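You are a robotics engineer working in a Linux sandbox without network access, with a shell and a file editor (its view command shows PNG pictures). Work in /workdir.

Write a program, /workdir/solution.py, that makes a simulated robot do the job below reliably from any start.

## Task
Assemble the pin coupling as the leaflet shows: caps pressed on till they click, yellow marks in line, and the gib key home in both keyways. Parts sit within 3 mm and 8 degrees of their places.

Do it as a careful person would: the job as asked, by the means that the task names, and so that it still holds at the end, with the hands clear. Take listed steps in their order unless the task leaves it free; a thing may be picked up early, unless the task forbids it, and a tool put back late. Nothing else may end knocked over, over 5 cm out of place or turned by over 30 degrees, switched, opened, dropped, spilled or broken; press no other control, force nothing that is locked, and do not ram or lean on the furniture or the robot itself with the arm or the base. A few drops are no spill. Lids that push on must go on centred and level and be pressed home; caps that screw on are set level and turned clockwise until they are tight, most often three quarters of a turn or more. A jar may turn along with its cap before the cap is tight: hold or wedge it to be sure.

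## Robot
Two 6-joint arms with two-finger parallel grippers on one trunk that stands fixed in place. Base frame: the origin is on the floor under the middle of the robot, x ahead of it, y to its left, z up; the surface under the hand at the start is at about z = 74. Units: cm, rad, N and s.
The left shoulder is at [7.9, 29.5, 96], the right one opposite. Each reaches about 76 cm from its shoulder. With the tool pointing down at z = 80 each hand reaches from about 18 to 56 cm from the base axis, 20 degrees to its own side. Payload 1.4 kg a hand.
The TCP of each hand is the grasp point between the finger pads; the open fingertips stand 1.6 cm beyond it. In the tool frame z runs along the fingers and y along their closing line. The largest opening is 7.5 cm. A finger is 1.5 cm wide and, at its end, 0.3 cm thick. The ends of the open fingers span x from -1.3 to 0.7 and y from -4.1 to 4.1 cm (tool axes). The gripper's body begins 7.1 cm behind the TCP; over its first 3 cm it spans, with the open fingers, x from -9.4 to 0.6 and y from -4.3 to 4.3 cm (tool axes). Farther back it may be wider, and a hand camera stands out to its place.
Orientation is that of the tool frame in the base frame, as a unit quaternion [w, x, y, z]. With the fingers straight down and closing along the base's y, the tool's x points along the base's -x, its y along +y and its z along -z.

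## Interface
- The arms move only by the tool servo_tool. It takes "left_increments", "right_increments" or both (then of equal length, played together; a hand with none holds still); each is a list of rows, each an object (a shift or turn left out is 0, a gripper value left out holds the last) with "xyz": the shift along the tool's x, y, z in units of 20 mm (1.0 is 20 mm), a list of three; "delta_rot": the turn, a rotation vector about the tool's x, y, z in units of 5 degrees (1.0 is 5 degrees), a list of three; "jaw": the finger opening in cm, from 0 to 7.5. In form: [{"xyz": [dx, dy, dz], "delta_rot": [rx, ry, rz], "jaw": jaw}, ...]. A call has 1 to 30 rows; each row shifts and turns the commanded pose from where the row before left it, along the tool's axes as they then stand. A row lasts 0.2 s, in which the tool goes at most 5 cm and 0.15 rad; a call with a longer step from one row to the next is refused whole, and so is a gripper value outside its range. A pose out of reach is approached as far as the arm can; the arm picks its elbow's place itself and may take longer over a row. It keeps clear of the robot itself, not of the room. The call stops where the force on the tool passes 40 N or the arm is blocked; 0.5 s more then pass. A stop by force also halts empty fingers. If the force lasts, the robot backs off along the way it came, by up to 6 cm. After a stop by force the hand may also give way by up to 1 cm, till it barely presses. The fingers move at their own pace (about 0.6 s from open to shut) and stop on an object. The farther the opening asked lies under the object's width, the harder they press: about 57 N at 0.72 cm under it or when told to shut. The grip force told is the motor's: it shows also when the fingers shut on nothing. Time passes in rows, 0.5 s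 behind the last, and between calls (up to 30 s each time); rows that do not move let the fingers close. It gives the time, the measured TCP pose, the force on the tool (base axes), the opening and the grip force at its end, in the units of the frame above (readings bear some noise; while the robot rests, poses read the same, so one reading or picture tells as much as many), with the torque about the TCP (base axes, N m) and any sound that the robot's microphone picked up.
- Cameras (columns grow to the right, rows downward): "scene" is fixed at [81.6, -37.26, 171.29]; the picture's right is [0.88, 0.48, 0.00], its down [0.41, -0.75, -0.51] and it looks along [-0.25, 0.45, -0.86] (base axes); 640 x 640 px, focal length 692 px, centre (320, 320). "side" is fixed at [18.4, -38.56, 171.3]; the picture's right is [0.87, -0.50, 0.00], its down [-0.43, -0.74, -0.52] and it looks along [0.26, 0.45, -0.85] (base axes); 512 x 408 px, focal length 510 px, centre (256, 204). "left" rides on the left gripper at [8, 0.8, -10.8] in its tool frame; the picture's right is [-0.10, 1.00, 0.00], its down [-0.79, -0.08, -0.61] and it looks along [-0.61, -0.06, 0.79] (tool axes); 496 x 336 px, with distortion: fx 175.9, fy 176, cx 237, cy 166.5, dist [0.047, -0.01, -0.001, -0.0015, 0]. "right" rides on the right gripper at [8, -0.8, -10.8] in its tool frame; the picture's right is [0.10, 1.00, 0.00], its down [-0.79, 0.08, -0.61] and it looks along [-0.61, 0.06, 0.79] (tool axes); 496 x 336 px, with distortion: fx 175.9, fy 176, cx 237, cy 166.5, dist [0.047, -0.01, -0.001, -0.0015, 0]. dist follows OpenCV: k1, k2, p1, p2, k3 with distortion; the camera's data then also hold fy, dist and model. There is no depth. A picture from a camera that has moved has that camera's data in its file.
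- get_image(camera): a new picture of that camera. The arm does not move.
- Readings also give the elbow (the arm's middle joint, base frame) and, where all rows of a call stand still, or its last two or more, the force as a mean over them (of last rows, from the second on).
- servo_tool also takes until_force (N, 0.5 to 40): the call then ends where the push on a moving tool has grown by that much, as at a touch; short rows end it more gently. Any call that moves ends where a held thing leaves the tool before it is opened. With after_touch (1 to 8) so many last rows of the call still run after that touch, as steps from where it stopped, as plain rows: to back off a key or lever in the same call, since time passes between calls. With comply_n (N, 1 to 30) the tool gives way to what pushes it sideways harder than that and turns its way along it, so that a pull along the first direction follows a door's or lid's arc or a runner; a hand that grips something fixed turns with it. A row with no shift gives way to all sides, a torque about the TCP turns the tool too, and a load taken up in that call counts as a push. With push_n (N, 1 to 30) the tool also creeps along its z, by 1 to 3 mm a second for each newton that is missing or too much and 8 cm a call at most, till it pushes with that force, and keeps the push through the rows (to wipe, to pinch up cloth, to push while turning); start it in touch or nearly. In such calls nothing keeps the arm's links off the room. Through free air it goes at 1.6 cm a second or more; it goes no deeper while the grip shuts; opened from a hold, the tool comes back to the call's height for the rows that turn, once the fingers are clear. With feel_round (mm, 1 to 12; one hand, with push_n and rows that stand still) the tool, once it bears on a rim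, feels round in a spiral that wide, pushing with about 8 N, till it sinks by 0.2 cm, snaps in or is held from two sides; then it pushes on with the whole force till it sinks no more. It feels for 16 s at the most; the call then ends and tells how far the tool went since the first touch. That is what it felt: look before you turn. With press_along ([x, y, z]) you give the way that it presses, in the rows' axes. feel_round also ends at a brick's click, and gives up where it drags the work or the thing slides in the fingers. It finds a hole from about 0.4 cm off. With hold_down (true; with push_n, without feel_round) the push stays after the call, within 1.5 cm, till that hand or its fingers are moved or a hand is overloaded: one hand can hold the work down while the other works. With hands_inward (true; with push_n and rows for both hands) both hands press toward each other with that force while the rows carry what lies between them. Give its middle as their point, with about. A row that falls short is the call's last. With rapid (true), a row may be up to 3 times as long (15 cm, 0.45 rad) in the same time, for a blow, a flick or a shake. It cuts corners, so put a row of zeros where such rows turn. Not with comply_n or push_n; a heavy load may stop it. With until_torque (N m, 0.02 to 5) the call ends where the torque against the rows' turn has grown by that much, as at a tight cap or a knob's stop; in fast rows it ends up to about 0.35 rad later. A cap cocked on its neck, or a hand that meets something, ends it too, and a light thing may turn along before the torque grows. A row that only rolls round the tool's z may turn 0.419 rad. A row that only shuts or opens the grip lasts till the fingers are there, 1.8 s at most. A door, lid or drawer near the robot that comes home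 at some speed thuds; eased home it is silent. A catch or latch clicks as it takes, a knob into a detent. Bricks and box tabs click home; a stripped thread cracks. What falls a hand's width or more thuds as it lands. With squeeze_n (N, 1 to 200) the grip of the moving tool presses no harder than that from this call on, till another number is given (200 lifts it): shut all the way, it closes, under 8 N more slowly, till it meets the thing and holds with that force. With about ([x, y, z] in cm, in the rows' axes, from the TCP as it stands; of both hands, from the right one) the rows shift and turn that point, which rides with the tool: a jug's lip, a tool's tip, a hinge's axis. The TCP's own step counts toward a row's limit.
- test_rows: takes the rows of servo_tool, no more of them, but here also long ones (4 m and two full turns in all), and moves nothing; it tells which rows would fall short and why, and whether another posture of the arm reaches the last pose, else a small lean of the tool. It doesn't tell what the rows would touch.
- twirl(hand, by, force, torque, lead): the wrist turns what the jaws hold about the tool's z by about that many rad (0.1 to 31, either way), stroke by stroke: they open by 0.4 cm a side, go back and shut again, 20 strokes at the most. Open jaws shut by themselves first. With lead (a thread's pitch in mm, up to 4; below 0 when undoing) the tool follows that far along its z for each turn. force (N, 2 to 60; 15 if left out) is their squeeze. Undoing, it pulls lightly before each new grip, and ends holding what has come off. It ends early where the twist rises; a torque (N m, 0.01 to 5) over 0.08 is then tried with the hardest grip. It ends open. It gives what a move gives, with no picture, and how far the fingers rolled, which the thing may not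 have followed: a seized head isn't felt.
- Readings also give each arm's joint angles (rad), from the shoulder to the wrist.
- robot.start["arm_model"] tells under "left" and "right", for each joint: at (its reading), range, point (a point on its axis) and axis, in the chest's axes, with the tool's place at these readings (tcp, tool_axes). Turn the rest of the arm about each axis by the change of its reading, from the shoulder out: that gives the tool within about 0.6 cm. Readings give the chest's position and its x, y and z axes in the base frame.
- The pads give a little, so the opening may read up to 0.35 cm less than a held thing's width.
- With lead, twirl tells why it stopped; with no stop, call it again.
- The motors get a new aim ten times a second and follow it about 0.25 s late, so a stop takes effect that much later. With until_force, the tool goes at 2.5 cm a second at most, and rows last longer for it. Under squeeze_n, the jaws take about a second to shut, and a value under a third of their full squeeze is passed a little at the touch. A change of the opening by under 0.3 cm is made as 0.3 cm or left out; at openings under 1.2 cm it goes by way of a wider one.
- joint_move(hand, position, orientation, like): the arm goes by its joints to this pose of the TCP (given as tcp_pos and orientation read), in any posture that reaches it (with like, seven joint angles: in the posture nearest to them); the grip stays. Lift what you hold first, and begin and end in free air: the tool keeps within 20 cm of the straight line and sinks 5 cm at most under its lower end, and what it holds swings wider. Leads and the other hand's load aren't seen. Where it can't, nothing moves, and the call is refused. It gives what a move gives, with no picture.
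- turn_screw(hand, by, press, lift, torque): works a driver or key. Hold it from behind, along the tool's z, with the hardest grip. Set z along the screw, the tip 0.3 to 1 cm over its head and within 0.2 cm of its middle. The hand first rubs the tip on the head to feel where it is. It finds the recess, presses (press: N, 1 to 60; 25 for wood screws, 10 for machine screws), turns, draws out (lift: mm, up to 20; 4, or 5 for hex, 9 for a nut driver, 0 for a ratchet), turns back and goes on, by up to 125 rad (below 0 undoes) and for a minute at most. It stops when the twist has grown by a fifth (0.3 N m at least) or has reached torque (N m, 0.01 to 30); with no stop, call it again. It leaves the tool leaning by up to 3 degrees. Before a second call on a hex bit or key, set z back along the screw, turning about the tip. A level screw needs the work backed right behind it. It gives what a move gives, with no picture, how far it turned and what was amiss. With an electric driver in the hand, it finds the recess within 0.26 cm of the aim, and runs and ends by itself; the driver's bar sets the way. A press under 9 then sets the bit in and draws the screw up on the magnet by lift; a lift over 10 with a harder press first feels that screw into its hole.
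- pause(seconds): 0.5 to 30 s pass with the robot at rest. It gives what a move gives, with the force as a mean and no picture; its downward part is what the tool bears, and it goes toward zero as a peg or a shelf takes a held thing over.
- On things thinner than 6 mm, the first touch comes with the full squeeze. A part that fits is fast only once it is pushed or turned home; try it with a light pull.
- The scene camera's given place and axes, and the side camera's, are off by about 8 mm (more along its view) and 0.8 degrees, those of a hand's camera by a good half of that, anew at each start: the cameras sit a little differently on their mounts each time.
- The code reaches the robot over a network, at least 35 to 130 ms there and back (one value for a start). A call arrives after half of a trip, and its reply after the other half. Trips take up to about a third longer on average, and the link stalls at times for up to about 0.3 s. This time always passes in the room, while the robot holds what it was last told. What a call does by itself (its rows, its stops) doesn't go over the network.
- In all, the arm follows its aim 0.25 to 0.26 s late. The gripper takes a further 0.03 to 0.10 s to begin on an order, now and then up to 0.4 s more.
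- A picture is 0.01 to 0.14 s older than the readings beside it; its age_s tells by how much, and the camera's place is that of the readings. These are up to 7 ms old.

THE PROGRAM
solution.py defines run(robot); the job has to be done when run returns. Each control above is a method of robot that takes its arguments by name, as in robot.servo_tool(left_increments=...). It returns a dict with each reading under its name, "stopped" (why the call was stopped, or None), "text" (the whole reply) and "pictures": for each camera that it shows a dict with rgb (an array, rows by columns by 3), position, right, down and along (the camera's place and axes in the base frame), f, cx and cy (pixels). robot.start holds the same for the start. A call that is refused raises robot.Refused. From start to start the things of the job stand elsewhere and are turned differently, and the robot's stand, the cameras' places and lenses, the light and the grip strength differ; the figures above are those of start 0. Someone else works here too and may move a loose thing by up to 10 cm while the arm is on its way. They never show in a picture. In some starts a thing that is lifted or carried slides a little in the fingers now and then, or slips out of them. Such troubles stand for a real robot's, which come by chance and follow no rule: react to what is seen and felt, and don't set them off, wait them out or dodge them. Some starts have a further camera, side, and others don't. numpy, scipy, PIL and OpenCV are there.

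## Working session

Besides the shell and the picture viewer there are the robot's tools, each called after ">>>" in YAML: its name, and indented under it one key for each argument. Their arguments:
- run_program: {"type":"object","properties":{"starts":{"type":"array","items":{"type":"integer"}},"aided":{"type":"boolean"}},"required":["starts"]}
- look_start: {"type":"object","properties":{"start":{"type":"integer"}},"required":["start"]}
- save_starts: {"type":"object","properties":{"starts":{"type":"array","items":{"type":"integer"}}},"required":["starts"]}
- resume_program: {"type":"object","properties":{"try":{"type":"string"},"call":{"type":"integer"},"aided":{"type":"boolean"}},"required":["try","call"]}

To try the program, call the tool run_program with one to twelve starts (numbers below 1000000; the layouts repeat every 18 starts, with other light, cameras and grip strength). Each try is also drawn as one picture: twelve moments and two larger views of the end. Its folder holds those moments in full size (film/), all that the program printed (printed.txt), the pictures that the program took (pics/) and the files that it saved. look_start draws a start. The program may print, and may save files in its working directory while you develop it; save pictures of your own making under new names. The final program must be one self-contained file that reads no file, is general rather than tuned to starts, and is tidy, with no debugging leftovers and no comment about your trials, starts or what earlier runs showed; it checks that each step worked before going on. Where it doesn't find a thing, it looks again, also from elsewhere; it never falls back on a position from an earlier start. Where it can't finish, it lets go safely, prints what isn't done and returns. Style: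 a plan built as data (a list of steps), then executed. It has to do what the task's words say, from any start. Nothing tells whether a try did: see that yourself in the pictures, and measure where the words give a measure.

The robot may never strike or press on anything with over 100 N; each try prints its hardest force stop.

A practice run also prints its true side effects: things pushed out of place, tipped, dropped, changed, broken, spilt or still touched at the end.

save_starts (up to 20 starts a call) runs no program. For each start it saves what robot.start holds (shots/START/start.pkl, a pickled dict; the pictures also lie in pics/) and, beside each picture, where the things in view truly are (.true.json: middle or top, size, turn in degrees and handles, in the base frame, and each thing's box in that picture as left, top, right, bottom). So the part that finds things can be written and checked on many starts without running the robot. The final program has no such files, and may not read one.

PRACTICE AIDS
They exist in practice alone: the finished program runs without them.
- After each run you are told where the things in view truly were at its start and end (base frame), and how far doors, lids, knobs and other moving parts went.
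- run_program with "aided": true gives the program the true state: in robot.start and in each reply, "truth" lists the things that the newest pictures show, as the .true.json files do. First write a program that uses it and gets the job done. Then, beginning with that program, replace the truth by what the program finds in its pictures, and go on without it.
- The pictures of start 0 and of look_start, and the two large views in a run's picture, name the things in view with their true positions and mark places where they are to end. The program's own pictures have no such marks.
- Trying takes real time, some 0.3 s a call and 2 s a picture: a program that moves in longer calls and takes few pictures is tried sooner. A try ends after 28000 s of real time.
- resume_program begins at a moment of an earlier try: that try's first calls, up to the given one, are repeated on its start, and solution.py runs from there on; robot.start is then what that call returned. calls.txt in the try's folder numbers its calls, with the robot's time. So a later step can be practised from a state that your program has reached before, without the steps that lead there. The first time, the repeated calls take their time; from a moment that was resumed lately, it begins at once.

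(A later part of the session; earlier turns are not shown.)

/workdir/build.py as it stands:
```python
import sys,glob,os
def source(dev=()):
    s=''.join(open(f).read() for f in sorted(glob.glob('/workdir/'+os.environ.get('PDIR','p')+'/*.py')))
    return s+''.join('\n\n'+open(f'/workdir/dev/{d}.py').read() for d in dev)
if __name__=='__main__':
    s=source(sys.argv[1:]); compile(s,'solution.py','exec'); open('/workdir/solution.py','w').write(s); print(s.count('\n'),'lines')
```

```bash
cd /workdir && grep -n "\.rgb\|\.tones\|colours\[\|\.field(\|\.read(" p/*.py | grep -v "^p/50\|^p/72" ; grep -n "\.rgb\|\.tones\|colours\[" off.py t10.py t57.py; sed -n 1,60p runs/012_start79/log.txt | cut -c1-230
```

```text
p/60_belief.py:131:        self.read(reply)
p/70_scene.py:93:        self.table_colours[camera] = view.table_colour
p/80_motion.py:60:            each.read(reply)
off.py:9:    im=(255*(view.rgb/255.)**0.7).astype(np.uint8)
[29 36s] SEARCHED [('lower ', [49, -12], 1.7), ('upper ', [53, -50], 1.7), ('leafle', [75, -15], 1.7), ('pin ra', [37, 16], 1.8), ('washer', [48, 18], 1.8), ('key ra', [66, 3], 1.9), ('washer', [48, 21], 1.6), ('washer', [48, 16],
[29 36s] STEP centring piece
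[29 36s] PICK centring piece [65.5  23.97 73.98]  left tilt 40 head 0 open 4.6 cost 0.9
[31 40s]   confirm [65.52 24.14 73.99] rate 0.74 sur 0.2 sig [1.1  0.26 0.57]
[33 43s]   confirm [65.49 24.16 73.99] rate 0.74 sur 1.3 sig [0.93 0.25 0.46]
[41 53s]    forget centring piece [65.43 24.18 74.  ]
[41 53s]    TROUBLE the fingers missed the centring piece
[48 60s]    forget gib key [56.3  50.76 74.3 ]
[48 60s] SEARCHED [('lower ', [49, -12], 1.7), ('upper ', [53, -50], 1.7), ('leafle', [75, -15], 1.7), ('pin ra', [37, 16], 1.9), ('washer', [48, 18], 2.0), ('key ra', [66, 4], 2.0), ('washer', [48, 21], 1.9), ('washer', [48, 16],
[48 60s] PICK centring piece [65.61 23.73 73.99]  left tilt 40 head -45 open 4.6 cost 1.3
[50 74s]   confirm [65.57 24.09 74.  ] rate 0.81 sur 0.5 sig [0.76 0.69 0.54]
[52 76s]   confirm [65.55 24.07 74.  ] rate 0.81 sur 0.6 sig [0.67 0.64 0.43]
[59 84s]    forget centring piece [65.55 24.06 74.  ]
[59 84s]    TROUBLE the fingers missed the centring piece
[66 91s]    forget gib key [67.05 -2.77 74.51]
[66 91s] SEARCHED [('lower ', [49, -11], 1.7), ('upper ', [53, -50], 1.7), ('leafle', [75, -15], 1.7), ('pin ra', [37, 16], 1.9), ('washer', [48, 18], 2.0), ('key ra', [66, 4], 1.9), ('washer', [48, 21], 1.9), ('washer', [48, 16],
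[94 146s]    forget gib key [54.06 50.72 74.36]
[94 146s] SEARCHED [('lower ', [49, -12], 1.7), ('upper ', [53, -50], 1.8), ('leafle', [75, -15], 1.7), ('pin ra', [37, 16], 2.0), ('washer', [48, 18], 2.0), ('key ra', [66, 3], 1.9), ('washer', [48, 21], 1.6), ('washer', [48, 16]
[94 146s] PICK centring piece [65.76 23.21 73.98]  left tilt 40 head 30 open 4.6 cost 1.6
[96 173s]   confirm [65.84 23.17 73.98] rate 0.72 sur 0.1 sig [0.95 0.5  0.55]
[98 175s]   confirm [65.83 23.2  74.  ] rate 0.74 sur 0.8 sig [0.75 0.45 0.42]
[110 187s]    forget centring piece [65.79 23.25 74.04]
[110 187s]    TROUBLE the fingers missed the centring piece
[117 193s]    forget gib key [ 18.54 -60.03  74.25]
[117 193s]    forget gib key [26.39  8.39 74.32]
[117 193s] SEARCHED [('lower ', [49, -12], 1.7), ('upper ', [53, -50], 1.7), ('leafle', [75, -15], 1.7), ('pin ra', [37, 16], 1.9), ('washer', [48, 18], 2.0), ('key ra', [66, 4], 1.9), ('washer', [48, 21], 1.9), ('washer', [48, 16
[145 242s]    forget gib key [53.73 50.74 74.25]
[145 242s] SEARCHED [('lower ', [49, -12], 1.7), ('upper ', [53, -50], 1.8), ('leafle', [75, -15], 1.7), ('pin ra', [37, 16], 2.0), ('washer', [48, 18], 2.0), ('key ra', [66, 3], 1.9), ('washer', [48, 21], 1.6), ('washer', [48, 16
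[145 242s] PICK centring piece [66.32 22.84 74.  ]  left tilt 40 head -15 open 4.6 cost 2.9
[147 255s]   confirm [66.26 23.07 74.01] rate 0.73 sur 0.3 sig [0.98 0.32 0.53]
[149 258s]   confirm [66.26 23.08 74.01] rate 0.74 sur 0.3 sig [0.83 0.29 0.42]
[156 266s]    forget centring piece [66.24 23.09 74.02]
[156 266s]    TROUBLE the fingers missed the centring piece
[163 272s] SEARCHED [('lower ', [49, -12], 1.7), ('upper ', [53, -50], 1.7), ('leafle', [75, -15], 1.7), ('pin ra', [37, 16], 1.9), ('washer', [48, 18], 2.0), ('key ra', [66, 3], 1.9), ('washer', [48, 21], 1.9), ('washer', [48, 16
[163 272s] PICK centring piece [66.69 22.16 73.99]  left tilt 51 head 45 open 4.6 cost 3.4
[165 282s]   confirm [66.94 21.54 73.94] rate 0.67 sur 2.8 sig [0.91 0.82 0.4 ]
[167 284s]   confirm [66.85 21.64 73.99] rate 0.62 sur 21.7 sig [0.7  0.7  0.26]
[174 293s]    forget centring piece [66.83 21.63 74.01]
[174 293s]    TROUBLE the fingers missed the centring piece
[181 300s] SEARCHED [('lower ', [49, -12], 1.7), ('upper ', [53, -50], 1.7), ('leafle', [75, -15], 1.7), ('pin ra', [37, 16], 1.9), ('washer', [48, 18], 2.0), ('key ra', [66, 3], 1.9), ('washer', [48, 21], 1.9), ('washer', [48, 16
[181 300s] PICK centring piece [66.88 22.34 73.98]  left tilt 51 head -60 open 4.6 cost 3.5
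[183 315s]   confirm [66.81 23.55 73.95] rate 0.81 sur 4.4 sig [0.62 1.03 0.38]
[185 316s]   confirm [66.89 23.51 74.03] rate 0.78 sur 25.8 sig [0.5  0.89 0.28]
[190 324s]    forget centring piece [66.9  23.57 74.06]
[190 324s]    TROUBLE the fingers missed the centring piece
[197 331s]    forget gib key [ 16.09 -59.75  74.25]
[197 331s]    forget gib key [56.45 50.69 74.31]
[197 331s] SEARCHED [('lower ', [49, -12], 1.7), ('upper ', [53, -50], 1.6), ('leafle', [75, -15], 1.7), ('pin ra', [37, 16], 1.9), ('washer', [48, 18], 2.0), ('key ra', [66, 3], 1.9), ('washer', [48, 21], 1.9), ('washer', [48, 16
[225 394s]    forget gib key [ 19.34 -58.88  74.25]
[225 394s]    forget gib key [54.09 50.67 74.3 ]
[225 394s] SEARCHED [('lower ', [50, -12], 1.7), ('upper ', [53, -50], 1.7), ('leafle', [75, -15], 1.7), ('pin ra', [37, 16], 2.0), ('washer', [48, 18], 2.0), ('key ra', [66, 3], 1.9), ('washer', [48, 21], 1.7), ('washer', [48, 16
[225 394s] PICK centring piece [47.9  11.32 75.16]  right tilt 33 head 45 open 4.6 cost 0.8
[227 415s]    TROUBLE the centring piece rests otherwise than it seemed
[227 415s] PICK centring piece [47.54 16.08 75.17]  left tilt 33 head -15 open 4.6 cost 0.4
[230 424s]    forget washer rack [47.91 18.41 73.94]
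[230 424s]    forget washer [47.66 20.69 76.04]
[230 424s]    forget washer [48.2  15.78 76.04]
[230 424s]    forget washer [47.75 25.38 76.03]
[230 424s]    forget washer [48.23 11.02 76.04]
[230 424s]    forget centring piece [47.54 16.08 75.18]
```

```bash
cd /workdir && cat p/88_work.py p/90_plan.py
```

```text
# ---------------------------------------------------------------- taking parts and putting them in

LINED_UP = 0.1        # how far beside its seat a part may stand before it is pushed in
HOME = 0.25           # and how far from its place when it is in
PRESS_FORCE = 12.0
TRIES = 16


def centred(hold, grip):
    """A part's pose in the tool frame once the pads have squared and centred it."""
    R = turn(np.cross(grip[:3, 2], unit(grip[:3, 2] * (1, 0, 1)))) @ grip[:3, :3]
    if hold in KEY.holds:
        face = R[:, abs(R[1]).argmax()]
        R = turn(np.cross(face, np.sign(face[1]) * Y)) @ R
    return pose(carry(grip, hold.pinch) * (1, 0, 1) - R @ hold.pinch, R)


def offset(thing, seat):
    """Where a part's foot stands in a seat's frame."""
    return carry(inv(seat.T), thing.T[:3, 3])


def turn_in(thing, seat):
    return azimuth((inv(seat.T) @ thing.T)[:3, 0])


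def has_caught(thing, seat):
    return is_upright(thing.T) and -0.8 < offset(thing, seat)[2] < seat.bite and norm(offset(thing, seat)[:2]) < 0.9


def is_aligned(thing, seat):
    return not thing.kind.keyed or abs(turn_in(thing, seat)) < rad(6)


class Worker:
    def __init__(self, robot):
        self.scene = Scene(robot)
        self.motion = Motion(robot, self.scene)
        self.lookout = Lookout(self.scene, self.motion)
        self.attempt = None     # the hand at work and the pose that it is to go to

    # ---- taking

    def reach_for(self, thing, stance):
        """Brings the open fingers round a part, looking at it on the way."""
        hand, motion = stance.hand, self.motion

        def tool(height=0.0):
            return steadied(hand, shifted(stance.tool(thing.T), height * Z), Z)

        self.attempt = hand, tool()
        motion.travel(hand, hover_of(hand, tool(), stance.lift), tool(), max(stance.opening, stance.grip.hold.width + 2))
        self.lookout.confirm(hand, thing, 0.6)
        motion.line(hand, hover_of(hand, tool(), stance.lift - 0.6), jaw=stance.opening)
        self.lookout.confirm(hand, thing)
        motion.lower(hand, tool(0.3), TOUCH_FORCE + 6, step=0.5)
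        for share in (1.0, 0.8, 0.7, 0.7):
            self.scene.look(hand.name, thing)
            miss = (tool() - hand.T)[:3, 3]
            if norm(miss[:2]) < 0.2 and abs(miss[2]) < 0.12:
                break
            motion.line(hand, shifted(tool(), (share - 1) * miss), until_force=TOUCH_FORCE + 6)
        if not thing.depth and 0 < fingertips(tool()) - carry(thing.T, thing.kind.shape.corners)[:, 2].min() < 0.2:
            motion.lower(hand, tool(-0.8), TOUCH_FORCE - 2, step=0.15)
        return norm((hand.T - tool())[:3, 3]) < 0.6

    def grasp(self, thing, stance):
        hand, hold, kind = stance.hand, stance.grip.hold, thing.kind
        if self.reach_for(thing, stance):
            hand.idle = hand.force
            self.motion.jaw(hand, 0, squeeze_n=kind.squeeze)
        if not hand.grips(hold):
            self.motion.jaw(hand, stance.opening)
            self.motion.rise(hand, 1.0, stance.lift)
            self.scene.lose(thing)
            raise Trouble(f"the fingers missed the {kind.name}")
        thing.rebase(stance.variant)
        spin = 0.5 + deg(math.sqrt(thing.doubt(hand)[5, 5])) * (kind is not KEY)
        thing.reset(centred(hold, inv(hand.T) @ thing.T), spread_of(0.02, 0.02, 0.02, 0.3, 0.3, spin), hand)
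        hand.held, hand.hold, thing.state = thing, hold, "held"
        hand.allow_slip(0.08, 1.5, 0.05 + 0.05 * hold.width)

    # ---- putting in

    def observe(self, hand, seat, thing):
        """Looks at a part and its seat with the hand's own camera and, at a seat with a rim, with the other's."""
        if hand.held:
            hand.allow_slip(0.015, 0.3)
        stack = [seat.parent] + self.scene.on(seat.parent) * (seat.parent.kind is PIN) if seat.parent else []
        return [self.scene.look(watcher.name, *stack, thing) for watcher in [hand] + [self.motion.other(hand)] * bool(seat.rims)]

    def line_up(self, hand, seat, tool, rim):
        """Comes down to just over a rim, looking after each step."""
        for height in [1.0] * bool(norm(offset(hand.held, seat)[:2]) > 0.4) + [0.55, 0.5, 0.45]:
            self.motion.line(hand, tool(rim + height), until_force=TOUCH_FORCE + 6)
            self.observe(hand, seat, hand.held)
            if height < 1 and norm(offset(hand.held, seat)[:2]) < LINED_UP:
                break

    def push(self, hand, seat, force, **options):
        self.motion.press(hand, force, seat.T[:3, 2], **options)
        hand.allow_slip(0.05, 1)
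        self.observe(hand, seat, hand.held)

    def insert(self, hand, seat, tool, feel):
        """Lowers the held part into a seat, feeling round on a rim if asked to. Returns whether it has caught."""
        thing, last_rim = hand.held, min(seat.rims, default=0.0)
        for rim in seat.rims:
            self.line_up(hand, seat, tool, rim)
        hand.idle = hand.force
        if seat.parent in self.scene.all(BASE, PIN, UPPER):
            self.scene.begun = [(thing.kind, seat)]
        for force in (TOUCH_FORCE, TOUCH_FORCE + 5):
            self.motion.lower(hand, tool(-1.0), force, up=seat.over(1)[:3, 3] - seat.T[:3, 3])
            hand.allow_slip(0.05, 1)
            self.observe(hand, seat, thing)
            height = (thing.T - seat.T)[2, 3]
            if height < max(seat.bite, HOME) or abs(height - last_rim) < 0.15:
                break
        if seat.rims and not has_caught(thing, seat) and (feel or height < last_rim - 0.15):
            self.push(hand, seat, PRESS_FORCE, feel_round=3)
        return has_caught(thing, seat) or not seat.rims

    def press_home(self, hand, seat):
        clicks, force = self.motion.clicks, max(seat.force, PRESS_FORCE)
        for more in (0, 5) if seat.force or (seat.rims and offset(hand.held, seat)[2] > HOME / 2) else ():
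            self.push(hand, seat, force + more)
            if self.motion.clicks > clicks if seat.clicks else offset(hand.held, seat)[2] < HOME / 2:
                break

    def stance_at(self, hand, seat):
        """How a hand can have its part in a seat or, failing that, deep enough to let go of it."""
        grip, most = Grip(hand.hold, hand.held.local), seat.bite - 0.1 if seat.rims else 1.0
        for care, short in [(care, 0.0) for care in CARES] + [(CARES[-1], most / 2), (CARES[-1], most)]:
            stance = Planner(self.scene, hand.held, care).put(hand, grip, seat, short)
            if stance:
                return stance
        raise Trouble(f"no room to put the {hand.held.kind.name} in as it is held")

    def put(self, hand, seat):
        """Takes the held part to a seat and leaves it there."""
        thing, motion, pushes = hand.held, self.motion, 0

        def tool(height):
            return steadied(hand, seat.over(height) @ stance.variant @ inv(thing.local), thing.local[:3, 3])

        for _ in range(5):
            stance = self.stance_at(hand, seat)
            self.attempt = hand, tool(0)
            motion.travel(hand, hover_of(hand, tool(0), stance.lift), tool(0))
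            if seat.rims:
                self.lookout.watch(hand, tool(min(seat.rims)), tool(0))
            self.observe(hand, seat, thing)
            if norm(twist_of(inv(stance.grip.local) @ thing.local) * (1, 1, 1, 3, 3, 0)) > 0.5:
                continue
            if self.insert(hand, seat, tool, feel=pushes > 0):
                self.press_home(hand, seat)
                return self.let_go(hand, seat, stance)
            height, pushes = offset(thing, seat)[2], pushes + 1
            motion.rise(hand, seat.depth + 0.4 - height, max(stance.lift - height, 1.0))
            hand.allow_slip(0.05, 1, 0.1)
            if pushes == 2:
                self.scene.shunned.append(self.attempt)
            elif pushes > 2:
                break
        raise Trouble(f"the {thing.kind.name} doesn't go in")

    def let_go(self, hand, seat, stance):
        """Opens the fingers, lifts them clear and looks whether the part has stayed."""
        thing, place = hand.held, seat.turned(turn_in(hand.held, seat))
        if seat.lean:
            self.motion.line(hand, place.leant(0.85).over(0.15) @ inv(thing.local), partly=True, until_force=TOUCH_FORCE + 6)
        hand.held, thing.state = None, "loose"
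        self.settle(thing, place.leant())
        if seat.parent in self.scene.all(*RACKS):
            seat.parent.loosen(level_spread(seat.parent.T, 0.1, 0.5, 0, 0))
        if seat.parent in self.scene.all(PIN):
            seat.parent.loosen(spread_of(0.01, 0.01, 0, PIN.wobble, PIN.wobble, 0))
        self.motion.jaw(hand, stance.opening)
        self.motion.rise(hand, 1.0, stance.lift)
        if not self.has_stayed(hand, thing, place):
            self.scene.lose(thing)
            raise Trouble(f"the {thing.kind.name} hasn't stayed in its place")
        if thing.kind is SHAFT and is_upright(thing.T):
            self.lookout.find_keyway(thing)

    def settle(self, thing, place):
        """Takes a part to be at rest in a place."""
        room = deg(place.lean) / 6
        spread = level_spread(place.T, 0.03 * (1 + room) if place.rims else 0.3, 2 + room, thing.kind.wobble + room, 0.12)
        thing.reset(place.local, spread, place.parent)
        thing.depth = place.depth

    def has_stayed(self, hand, thing, place):
        """Whether a part shows in its place from two sides."""
        own, *others = views = self.observe(hand, place, thing)
        merit = self.judge(views, thing, place)
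        if merit > CLEAR_MERIT and all(Search(self.scene, [view], thing).worth()[0] > GOOD_MERIT for view in others):
            return True
        for viewer in islice(self.lookout.circle(thing.middle, azimuth(thing.middle - own.eye)), 2):
            merit = self.judge([self.scene.look(viewer.name, thing)], thing, place)
            if merit > CLEAR_MERIT:
                break
        return merit > DOUBTFUL_MERIT

    def judge(self, views, thing, place):
        """How well some pictures bear out a part in its place, or else leaning, higher up or turned; it is taken to be there."""
        search = Search(self.scene, views, thing)
        merit = search.worth()[0]
        others = place.leanings() + place.heights() * (merit < SURE_MERIT)
        others += [place.turned(quarter * math.pi / 2) for quarter in (1, 2, 3) if thing.kind.mark]
        rival, other = search.best_of(thing.kind, others)
        if rival > max(merit + 0.15, CLEAR_MERIT):
            self.settle(thing, other)
            return rival
        return merit

    def set_down(self, hand):
        """Stands or lays the held part where there is room for it."""
        planner, grip = Planner(self.scene, hand.held), Grip(hand.hold, hand.held.local)
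        on_table = [place for place in planner.stands(anyhow=True) if not place.rims]
        for places, short in ((planner.stands(), 0.0), (planner.beds(), 0.0), (on_table + planner.beds(), 1.0)):
            for place in places:
                stance = planner.put(hand, grip, place, short)
                if stance and self.scene.failures(hand, stance.tool(place.T)) < 0.5:
                    return self.put(hand, place)
        raise GiveUp(f"no place for the {hand.held.kind.name}")

    # ---- whole steps

    def choose(self, kind, seat):
        """The loose part of a kind that is easiest to bring to a seat, and its route."""
        parts = [thing for thing in self.scene.all(kind) if thing.state == "loose"]
        parts.sort(key=lambda thing: (self.scene.doubts(thing), not is_upright(thing.T), norm(thing.middle - seat.T[:3, 3])))
        for care, thing in product(CARES, parts):
            if not thing.turn_known and is_upright(thing.T):
                self.lookout.find_keyway(thing)
            route = Planner(self.scene, thing, care).route(seat)
            if route.pick:
                return thing, route
        return None, None

    def bring(self, thing, route):
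        stance = route.pick
        self.grasp(thing, stance)
        self.motion.rise(stance.hand, thing.depth + 0.4, thing.depth + 2, thing.T[:3, 2] if thing.depth else Z)
        self.scene.look(stance.hand.name, thing)
        self.put(stance.hand, route.seat)

    def press_again(self, thing, seat):
        """Grips a part that has caught in its seat anew and presses it on."""
        planner = Planner(self.scene, thing, 0.5)
        stance = next((pick for pick in planner.picks(thing.T, thing.depth) if planner.put(pick.hand, pick.grip, seat)), None)
        if not stance:
            raise Trouble(f"no room to press the {thing.kind.name} on")
        self.grasp(thing, stance)
        self.press_home(stance.hand, replace(seat, force=max(seat.force, PRESS_FORCE)))
        self.let_go(stance.hand, seat, replace(stance, lift=max(stance.lift, seat.depth + 1.2)))

    def free_hands(self):
        for hand in self.scene.hands.values():
            if hand.held:
                self.set_down(hand)

    def fit_part(self, kind, seat):
        """Brings a part of a kind home in a seat and returns it."""
        clicks, presses, swings = self.motion.clicks, 0, [0.0, 0.5, -0.5]
        self.scene.shunned, self.scene.begun = [], []
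        for _ in range(TRIES):
            try:
                self.attempt = None
                self.free_hands()
                self.lookout.seek_lost()
                thing = next((thing for thing in self.scene.all(kind) if has_caught(thing, seat)), None)
                if thing and not thing.turn_known:
                    self.lookout.find_keyway(thing)
                if thing and is_aligned(thing, seat):
                    if norm(offset(thing, seat)) < HOME and (not seat.clicks or self.motion.clicks > clicks or presses > 1):
                        thing.state = "seated"
                        thing.attach(seat.parent)
                        return thing
                    presses += 1
                    self.press_again(thing, seat)
                    continue
                thing, route = self.choose(kind, seat)
                if thing and (self.scene.doubts(thing) + len(swings) < 5 or not swings):
                    self.bring(thing, route)
                elif swings:
                    self.lookout.survey(swings.pop(0))
                else:
                    raise GiveUp(f"no {kind.name} can be found or reached")
            except Trouble as trouble:
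                print(trouble)
                self.scene.shunned += [self.attempt] * bool(self.attempt)
        raise GiveUp(f"the {kind.name} could not be put in")

    def stand_down(self):
        """Lets go of what is held, over the table if there is no better place, and draws both hands back."""
        for action in (self.free_hands, self.free_hands, self.lay_down, self.motion.park_both):
            try:
                action()
            except (Trouble, GiveUp) as trouble:
                print(trouble)

    def lay_down(self):
        for hand in self.scene.hands.values():
            if hand.held:
                self.motion.lower(hand, shifted(hand.T, (TABLE - fingertips(hand.T)) * Z), TOUCH_FORCE, step=0.5)
                self.scene.forget(hand.held)
                hand.held = None
                self.motion.jaw(hand, hand.width + 1.5)
                self.motion.rise(hand, 4.0, 6.0)


# ---------------------------------------------------------------- the plan

@dataclass
class Step:
    name: str
    kind: Kind
    on: str          # the step whose part carries it
    at: tuple        # its place in that part's frame
    rims: tuple      # the rest is as in Seat
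    bite: float
    force: float = 0.0
    clicks: bool = False


PINS = list(enumerate(sorted(PIN_PLACES), 1))
PLAN = [
    Step("centring piece", CENTRING, "lower half", (0, 0, FLANGE_TOP - 0.6), (0.6,), 0.35),
    *[Step(f"pin {i}", PIN, "lower half", (*at, FLANGE_TOP - 1.3), (1.3,), 1.0) for i, at in PINS],
    *[Step(f"washer {i}", WASHER, f"pin {i}", (0, 0, 1.8), (2.7,), 1.7) for i, _ in PINS],
    *[Step(f"buffer {i}", BUFFER, f"pin {i}", (0, 0, 2.2), (2.3,), 1.9, 20) for i, _ in PINS],
    *[Step(f"cap {i}", CAP, f"pin {i}", (0, 0, 3.9), (0.6,), 0.45, 25, clicks=True) for i, _ in PINS],
    Step("upper half", UPPER, "lower half", (0, 0, FLANGE_TOP + 1.0), (2.75, 1.5), 1.2),
    Step("shaft", SHAFT, "upper half", (0, 0, 0.6), (2.8,), 2.4),
    Step("gib key", KEY, "upper half", (0, 1.02, HUB_TOP - 2.5), (5.9, 2.5), 2.1, 20),
]


def find_base(worker):
    worker.lookout.first_look()
    for swing in (0.0, 0.5, -0.5):
        worker.lookout.survey(swing)
        if worker.scene.all(BASE):
            return worker.scene.all(BASE)[0]
    raise GiveUp("the lower half can't be found")


def carry_out(worker, step, done):
    seat = Seat(done[step.on], pose(step.at), step.rims, step.bite, step.force, step.clicks)
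    done[step.name] = worker.fit_part(step.kind, seat)


def run(robot):
    worker, done = Worker(robot), {}
    try:
        done["lower half"] = find_base(worker)
        for step in PLAN:
            carry_out(worker, step, done)
    except GiveUp as reason:
        print(reason)
    finally:
        worker.stand_down()
        left = [step.name for step in PLAN if step.name not in done]
        print("Not done: " + ", ".join(left) if left else "The coupling is assembled.")
```

```bash
cd /workdir && cat p/60_belief.py p/80_motion.py
```

```text
# ---------------------------------------------------------------- what is known, and how well

class Belief:
    """The joint covariance of the errors of all frames."""

    def __init__(self):
        self.P, self.members, self.stamp = np.zeros((0, 0)), [], 0

    def add(self, member, spread):
        member.at = len(self.P) + np.arange(len(spread))
        self.P = block_diag(self.P, spread)
        self.members.append(member)

    def drop(self, member):
        self.members.remove(member)
        self.P = np.delete(np.delete(self.P, member.at, 0), member.at, 1)
        for other in self.members:
            if other.at[0] > member.at[0]:
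                other.at = other.at - len(member.at)

    def loosen(self, at, spread, keep=1.0):
        self.P[at] *= np.reshape(keep, (-1, 1))
        self.P[:, at] *= keep
        self.P[np.ix_(at, at)] += spread

    def recast(self, at, A):
        """These errors are A times all the errors from now on."""
        self.P[at] = A @ self.P
        self.P[:, at] = self.P @ A.T

    def absorb(self, A, H, g):
        """Learns that H A errors = g, where H is the information."""
        PA = self.P @ A.T
        gain = PA @ np.linalg.inv(np.eye(len(H)) + H @ A @ PA)
        self.P -= gain @ H @ PA.T
        self.P = (self.P + self.P.T) / 2
        errors = gain @ g
        for member in self.members:
            member.correct(errors[member.at])
        self.stamp += 1


class Frame:
    """A pose in a parent frame, or in the base frame if there is none."""

    def __init__(self, belief, local, spread, parent=None):
        self.belief, self.local, self.parent, self.stamp = belief, local, parent, None
        belief.add(self, spread)

    @property
    def T(self):
        if self.stamp != self.belief.stamp:
            self.world, self.stamp = self.locate(), self.belief.stamp
        return self.world

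    def locate(self):
        return self.parent.T @ self.local if self.parent else self.local

    def correct(self, errors):
        self.local = self.local @ twist(errors)

    def rates(self):
        """The twist in the base frame that each error gives this frame."""
        J = self.parent.rates() if self.parent else np.zeros((6, len(self.belief.P)))
        J[:, self.at] += adjoint(self.T)
        return J

    def rates_from(self, other):
        """The same in its own frame, as seen from another."""
        return adjoint(inv(self.T)) @ (self.rates() - (other.rates() if other else 0))

    def doubt(self, other=None):
        A = self.rates_from(other)
        return A @ self.belief.P @ A.T

    def attach(self, parent):
        """From now on it moves with that parent."""
        self.belief.recast(self.at, self.rates_from(parent))
        self.local, self.parent = inv(parent.T) @ self.T if parent else self.T, parent

    def copy(self):
        """A frame that stays where this one is now."""
        twin = Frame(self.belief, self.T, np.zeros((6, 6)))
        self.belief.recast(twin.at, self.rates_from(None))
        return twin

    def loosen(self, spread):
        self.belief.loosen(self.at, spread)

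    def rebase(self, V):
        """The pose V in this frame is the frame from now on."""
        self.belief.recast(self.at, adjoint(inv(V)) @ np.eye(len(self.belief.P))[self.at])
        self.local = self.local @ V
        self.belief.stamp += 1

    def reset(self, local, spread, parent=None):
        """Forgets what was known of it."""
        self.belief.loosen(self.at, spread, 0.0)
        self.local, self.parent = local, parent
        self.belief.stamp += 1


class Thing(Frame):
    def __init__(self, belief, kind, local, spread, parent=None):
        super().__init__(belief, local, spread, parent)
        self.kind, self.state, self.merit = kind, "loose" if kind.holds else "fixed", 0.0
        self.turn_known = kind is not SHAFT
        self.depth = 0.0     # how far it has to be lifted to come free

    @property
    def middle(self):
        return carry(self.T, self.kind.shape.middle)


DRIFT = np.radians([0.1, 0.12, 0.15, 0.25, 0.25, 0.25])     # how far each joint strays from the model with posture
JITTER = np.radians([0.11, 0.06, 0.06, 0.09, 0.08, 0.08])   # and from one move to the next
PLAY = np.radians([0.11, 0, 0, 0, 0, 0])                    # how far its link trails its reading
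LAG = np.radians([0.03, 0.2, 0.07, 0.21, 0.2, 0.2])         # and its reading its command


class Hand(Frame):
    """The true tool frame of one arm. Its errors: 6 joint offsets, 4 sags and 6 passing joint errors."""

    def __init__(self, belief, name, reply):
        super().__init__(belief, None, np.diag(np.r_[np.radians([2] * 6 + [1.2] * 4), DRIFT] ** 2))
        self.name, self.side = name, SIDES[name]
        self.errors, self.play, self.lag, self.finger_looks = np.zeros(16), np.zeros(6), np.zeros(6), 0
        self.held, self.hold = None, None
        self.read(reply)
        self.idle = self.force     # what the force reads while nothing pushes on the hand
        self.camera = Frame(belief, mount_of(self.side), spread_of(0.3, 0.3, 0.3, 0.45, 0.45, 0.45), self)

    def read(self, reply):
        w, x, y, z = reply[self.name + "_orientation"]
        tool = pose(reply[self.name + "_tcp_pos"], Rotation.from_quat([x, y, z, w]).as_matrix())
        self.q, self.width = angles_of(self.side, tool), reply[self.name + "_grip_width"]
        self.force, self.squeeze = np.array(reply[self.name + "_ft_force"]), reply[self.name + "_finger_force"]
        self.shares = self.shares_at(self.q)
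        self.belief.stamp += 1

    def shares_at(self, q):
        """How each of the arm's errors adds to each joint's angle."""
        tool, places, axes = chain(self.side, q)
        rates = sag_rates(places, axes, tool, self.held.kind.mass if self.held else 0.0)
        return np.c_[np.eye(6), np.eye(6)[:, 1:5] * rates, np.eye(6)]

    @property
    def true_q(self):
        return self.q + self.shares @ self.errors - self.play

    def locate(self):
        tool, self.places, self.axes = chain(self.side, self.true_q)
        return tool

    def correct(self, errors):
        self.errors = self.errors + errors

    def rates(self):
        self.locate()
        J = np.zeros((6, len(self.belief.P)))
        J[:, self.at] = np.r_[np.cross(self.places, self.axes).T, self.axes.T] @ self.shares
        return J

    def stir(self, travel, strain=1.0):
        """After a move in which the joints went that far, the passing errors are known less well."""
        keep = 0.97 * math.exp(-norm(travel) / 0.6)
        self.errors[10:] *= keep
        self.belief.loosen(self.at[10:], np.diag((1 - keep ** 2) * DRIFT ** 2 + (strain * JITTER) ** 2), keep)
        self.belief.stamp += 1

    def reading_for(self, q):
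        """What the joints read, but for their play, when they truly stand at q."""
        return q - self.shares_at(q - self.shares @ self.errors) @ self.errors

    def leeway_at(self, q):
        """How far from their limits the joints read when they truly stand at q."""
        return leeway(q - self.shares @ self.errors)

    @property
    def shape(self):
        return gripper(round(self.width, 2))

    def grips(self, hold):
        return 0.7 * hold.width - 0.2 < self.width < hold.width + 0.3

    def balls(self, q=None):
        """The balls round the arm at true joint angles, and round where its readings then put it."""
        q = self.true_q if q is None else q
        return np.array([arm_balls(self.side, q), arm_balls(self.side, q - self.shares @ self.errors)])

    def allow_slip(self, shift, angle, along_sight=0.0):
        """The held part may have slid and turned between the pads, and more so where the hand's camera can't tell."""
        pads = inv(self.held.local) @ pose(carry(self.held.local, self.hold.pinch))
        sight = np.r_[along_sight * unit(carry(inv(self.held.local), self.camera.local[:3, 3]) - self.hold.pinch), 0, 0, 0]
        self.held.loosen(spread_in(pads, spread_of(shift, 0.1 * shift, shift, 0.1 * angle, angle, 0.1 * angle)) + np.outer(sight, sight))


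def arm_balls(side, q):
    """Balls that take in an arm: x, y, z and radius."""
    tool, places, axes = chain(side, q)
    links = [(places[1], places[2], 4.5), (places[2], places[3], 5.5), (places[3], places[4], 5.0),
             (places[4], carry(tool, (-4.4, 0, -7)), 5.5)]
    balls = [np.r_[a + (b - a) * s, r] for a, b, r in links for s in np.linspace(0, 1, int(norm(b - a) / 4) + 2)]
    hand = [(-1.5, 0, -2, 3.8), (-4.4, 4, -6.5, 4.5), (-4.4, -4, -6.5, 4.5), (3.5, 0, -12, 1.8), (8.4, 0, -11.8, 2.5)]
    balls.append(np.r_[places[4] + WRIST_MOTOR * axes[4], 3.5])
    return np.array(balls + [np.r_[carry(tool, b[:3]), b[3]] for b in hand])


def arm_shape(side, q):
    """An arm's links, the motor on its wrist and its camera, roughly, in the base frame."""
    tool, places, axes = chain(side, q)
    star = np.vstack([np.eye(3), -np.eye(3), unit(block((-1, 1), (-1, 1), (-1, 1)).corners)])
    links = [(a, b, 5.0) for a, b in zip(places[1:4], places[2:5])] + [(places[4], places[4] + WRIST_MOTOR * axes[4], 4.5)]
    return Shape(*[Hull(np.vstack([a + r * star, b + r * star])) for a, b, r in links],
                 *[Hull(carry(tool, solid.corners)) for solid in HAND_CAMERA])


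# ---------------------------------------------------------------- moving

TAKE_UP = rad(0.03)       # a joint's play is taken up for a move longer than this
LEAST_TURN = rad(1.2)     # the wrist's friction swallows a smaller turn
STIFFNESS = 13.0          # N for each cm that the hand is pushed up from its aim
TOUCH_FORCE = 8.0


class Trouble(Exception):
    """A step didn't go as it should."""


class GiveUp(Exception):
    """A step can't be done."""


def rows_through(poses):
    """The rows of servo_tool that lead from the first of some poses through the others."""
    rows = []
    for a, b in zip(poses, poses[1:]):
        step = twist_of(inv(a) @ b)
        n = math.ceil(max(norm(step[:3]) / 4.8, norm(step[3:]) / 0.145, 0.1))
        rows += [{"xyz": (turn(-i * step[3:] / n) @ step[:3] / n / 2).tolist(),
                  "delta_rot": (np.degrees(step[3:]) / n / 5).tolist()} for i in range(n)]
    return rows


def trailing(behind, way, most):
    """How far something that follows the joints loosely is behind them after they have gone a way."""
    for step in np.diff(way, axis=0):
        behind = np.clip(behind + step, -most, most)
    return behind


def steadied(hand, T, point):
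    """A tool pose with the hand's present turn if that is too near to mend; a point in its frame keeps its place."""
    R = hand.T[:3, :3]
    return T if norm(turn_of(R.T @ T[:3, :3])) > LEAST_TURN else pose(carry(T, point) - R @ point, R)


class Motion:
    """Moves the hands to true poses, making up for the arms' errors, play and friction."""

    def __init__(self, robot, scene):
        self.robot, self.scene, self.clicks = robot, scene, 0

    def other(self, hand):
        return next(other for other in self.scene.hands.values() if other is not hand)

    def call(self, hand, rows, **options):
        """Plays some rows and takes in the readings. Returns whether it went unstopped."""
        before = hand.q
        try:
            reply = self.robot.servo_tool(**{hand.name + "_increments": rows}, **options)
        except self.robot.Refused as refusal:
            raise Trouble(f"a move was refused: {refusal}") from None
        for each in self.scene.hands.values():
            each.read(reply)
        self.clicks += any(sound in str(reply.get("heard")) for sound in ("snap", "click"))
        hand.play = trailing(hand.play, [before, hand.q], PLAY)
        hand.lag = np.where(abs(hand.q - before) > TAKE_UP, np.sign(hand.q - before) * LAG, hand.lag)
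        hand.stir(hand.q - before, 3 if reply["stopped"] or "push_n" in options else 1)
        if hand.held and not hand.grips(hand.hold):
            self.scene.lose(hand.held)
            name, hand.held = hand.held.kind.name, None
            raise Trouble(f"the {name} left the fingers")
        return not reply["stopped"]

    def play(self, hand, way, jaw=None, **options):
        """Takes a hand through true joint angles. Returns whether it got there."""
        q, (play, lag), first = hand.true_q, (hand.play, hand.lag), (hand.play, hand.lag)
        readings, aims = [hand.q], [hand.q + lag]
        for target in way:
            sense = np.sign(target - q)
            q, play, lag = np.where(abs(target - q) > TAKE_UP, (target, sense * PLAY, sense * LAG), (q, play, lag))
            readings.append(hand.reading_for(target) + play)
            aims.append(readings[-1] + lag)
        rows = rows_through([chain(hand.side, aim)[0] for aim in aims])
        if jaw is not None:
            rows[0]["jaw"] = float(min(jaw, 7.5))
        if not all(self.call(hand, rows[at:at + 30], **options) for at in range(0, len(rows), 30)):
            return False
        hand.play, hand.lag = trailing(first[0], readings[:-1] + [hand.q], PLAY), trailing(first[1], aims, LAG)
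        self.scene.belief.stamp += 1
        return norm((chain(hand.side, way[-1])[0] - hand.T)[:3, 3]) < 1.5

    def jaw(self, hand, width, **options):
        self.call(hand, [{"jaw": float(min(width, 7.5))}], **options)

    def line(self, hand, *poses, step=1.0, partly=False, **options):
        """Goes straight from pose to pose; if partly, no farther than the arm reaches."""
        way = [q for a, b in zip((hand.T, *poses), poses) for q in straight(hand.side, a, b, step)]
        least = min(-0.08, hand.leeway_at(hand.true_q) - 0.02)
        within = list(takewhile(lambda q: hand.leeway_at(q) > least, way))
        if len(within) < len(way) and not partly:
            raise Trouble(f"the {hand.name} hand can't reach that far")
        return bool(within) and self.play(hand, within, **options)

    def lower(self, hand, T, force, step=0.3, up=Z):
        """Goes level to over a pose and then down to it, unless it touches something first."""
        return self.line(hand, shifted(T, up * (up @ (hand.T - T)[:3, 3])), T, step=step, until_force=force)

    def rise(self, hand, free, height, up=Z):
        """Draws the hand straight up until it is free, and on to a height; a load on it swallows part of a lift."""
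        clear, goal = shifted(hand.T, free * up), hover_of(hand, hand.T, height)
        for _ in range(3):
            self.line(hand, *[clear] * bool(hand.T[2, 3] < clear[2, 3]), goal, step=0.7, partly=True)
            if hand.T[2, 3] > goal[2, 3] - 0.5:
                return

    def press(self, hand, force, up, **options):
        """Pushes down with a force and takes the load off again."""
        self.call(hand, [{"xyz": [0, 0, 0]}] * 5, push_n=force, press_along=(-up @ hand.T[:3, :3]).tolist(), **options)
        load = (hand.force - hand.idle) @ up
        if load > 4:
            self.line(hand, shifted(hand.T, (load - 2) / STIFFNESS * up))

    def travel(self, hand, T, then=None, jaw=None):
        """Goes to a pose by a clear way. The other hand makes room there, and at the pose that comes then."""
        other, needed = self.other(hand), balls_at(hand, T, T if then is None else then)
        for attempt, care in enumerate((1.0, 1.0, 0.5, 0.1)):
            if attempt or balls_gap(other.balls(), needed) < ARM_GAP:
                if not self.park(other, needed, 5.0 * attempt) or attempt > 2:
                    self.park(hand)
                    self.park(other, needed, 5.0 * attempt)
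            way = find_way(Room(self.scene), hand, other, T, max(hand.width, jaw or 0), care)
            if way and self.play(hand, way, jaw):
                return
            needed = np.concatenate([needed, hand.balls()], axis=1)
        raise Trouble(f"no way for the {hand.name} hand")

    def park(self, hand, needed=None, spare=0.0):
        """Draws a hand back, so far that the balls that the other arm needs are free, if it can with some to spare."""
        room = Room(self.scene)
        parks = [(math.inf if needed is None else balls_gap(balls_at(hand, T), needed) - ARM_GAP, T)
                 for T in parks_of(hand.side) if room.hand_gap(T, hand.width) > 1]
        for care, (gap, T) in product(CARES, sorted(parks, key=lambda park: max(spare - park[0], 0))):
            if gap > 0 and norm((hand.T - T)[:3, 3]) < 2:
                return True
            way = gap > 0 and find_way(room, hand, self.other(hand), T, hand.width, care)
            if way:
                return self.play(hand, way)
        return False

    def park_both(self):
        """Returns whether both hands are drawn back."""
        left, right = self.scene.hands.values()
        return (self.park(left) & self.park(right)) or (self.park(left) & self.park(right))
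```

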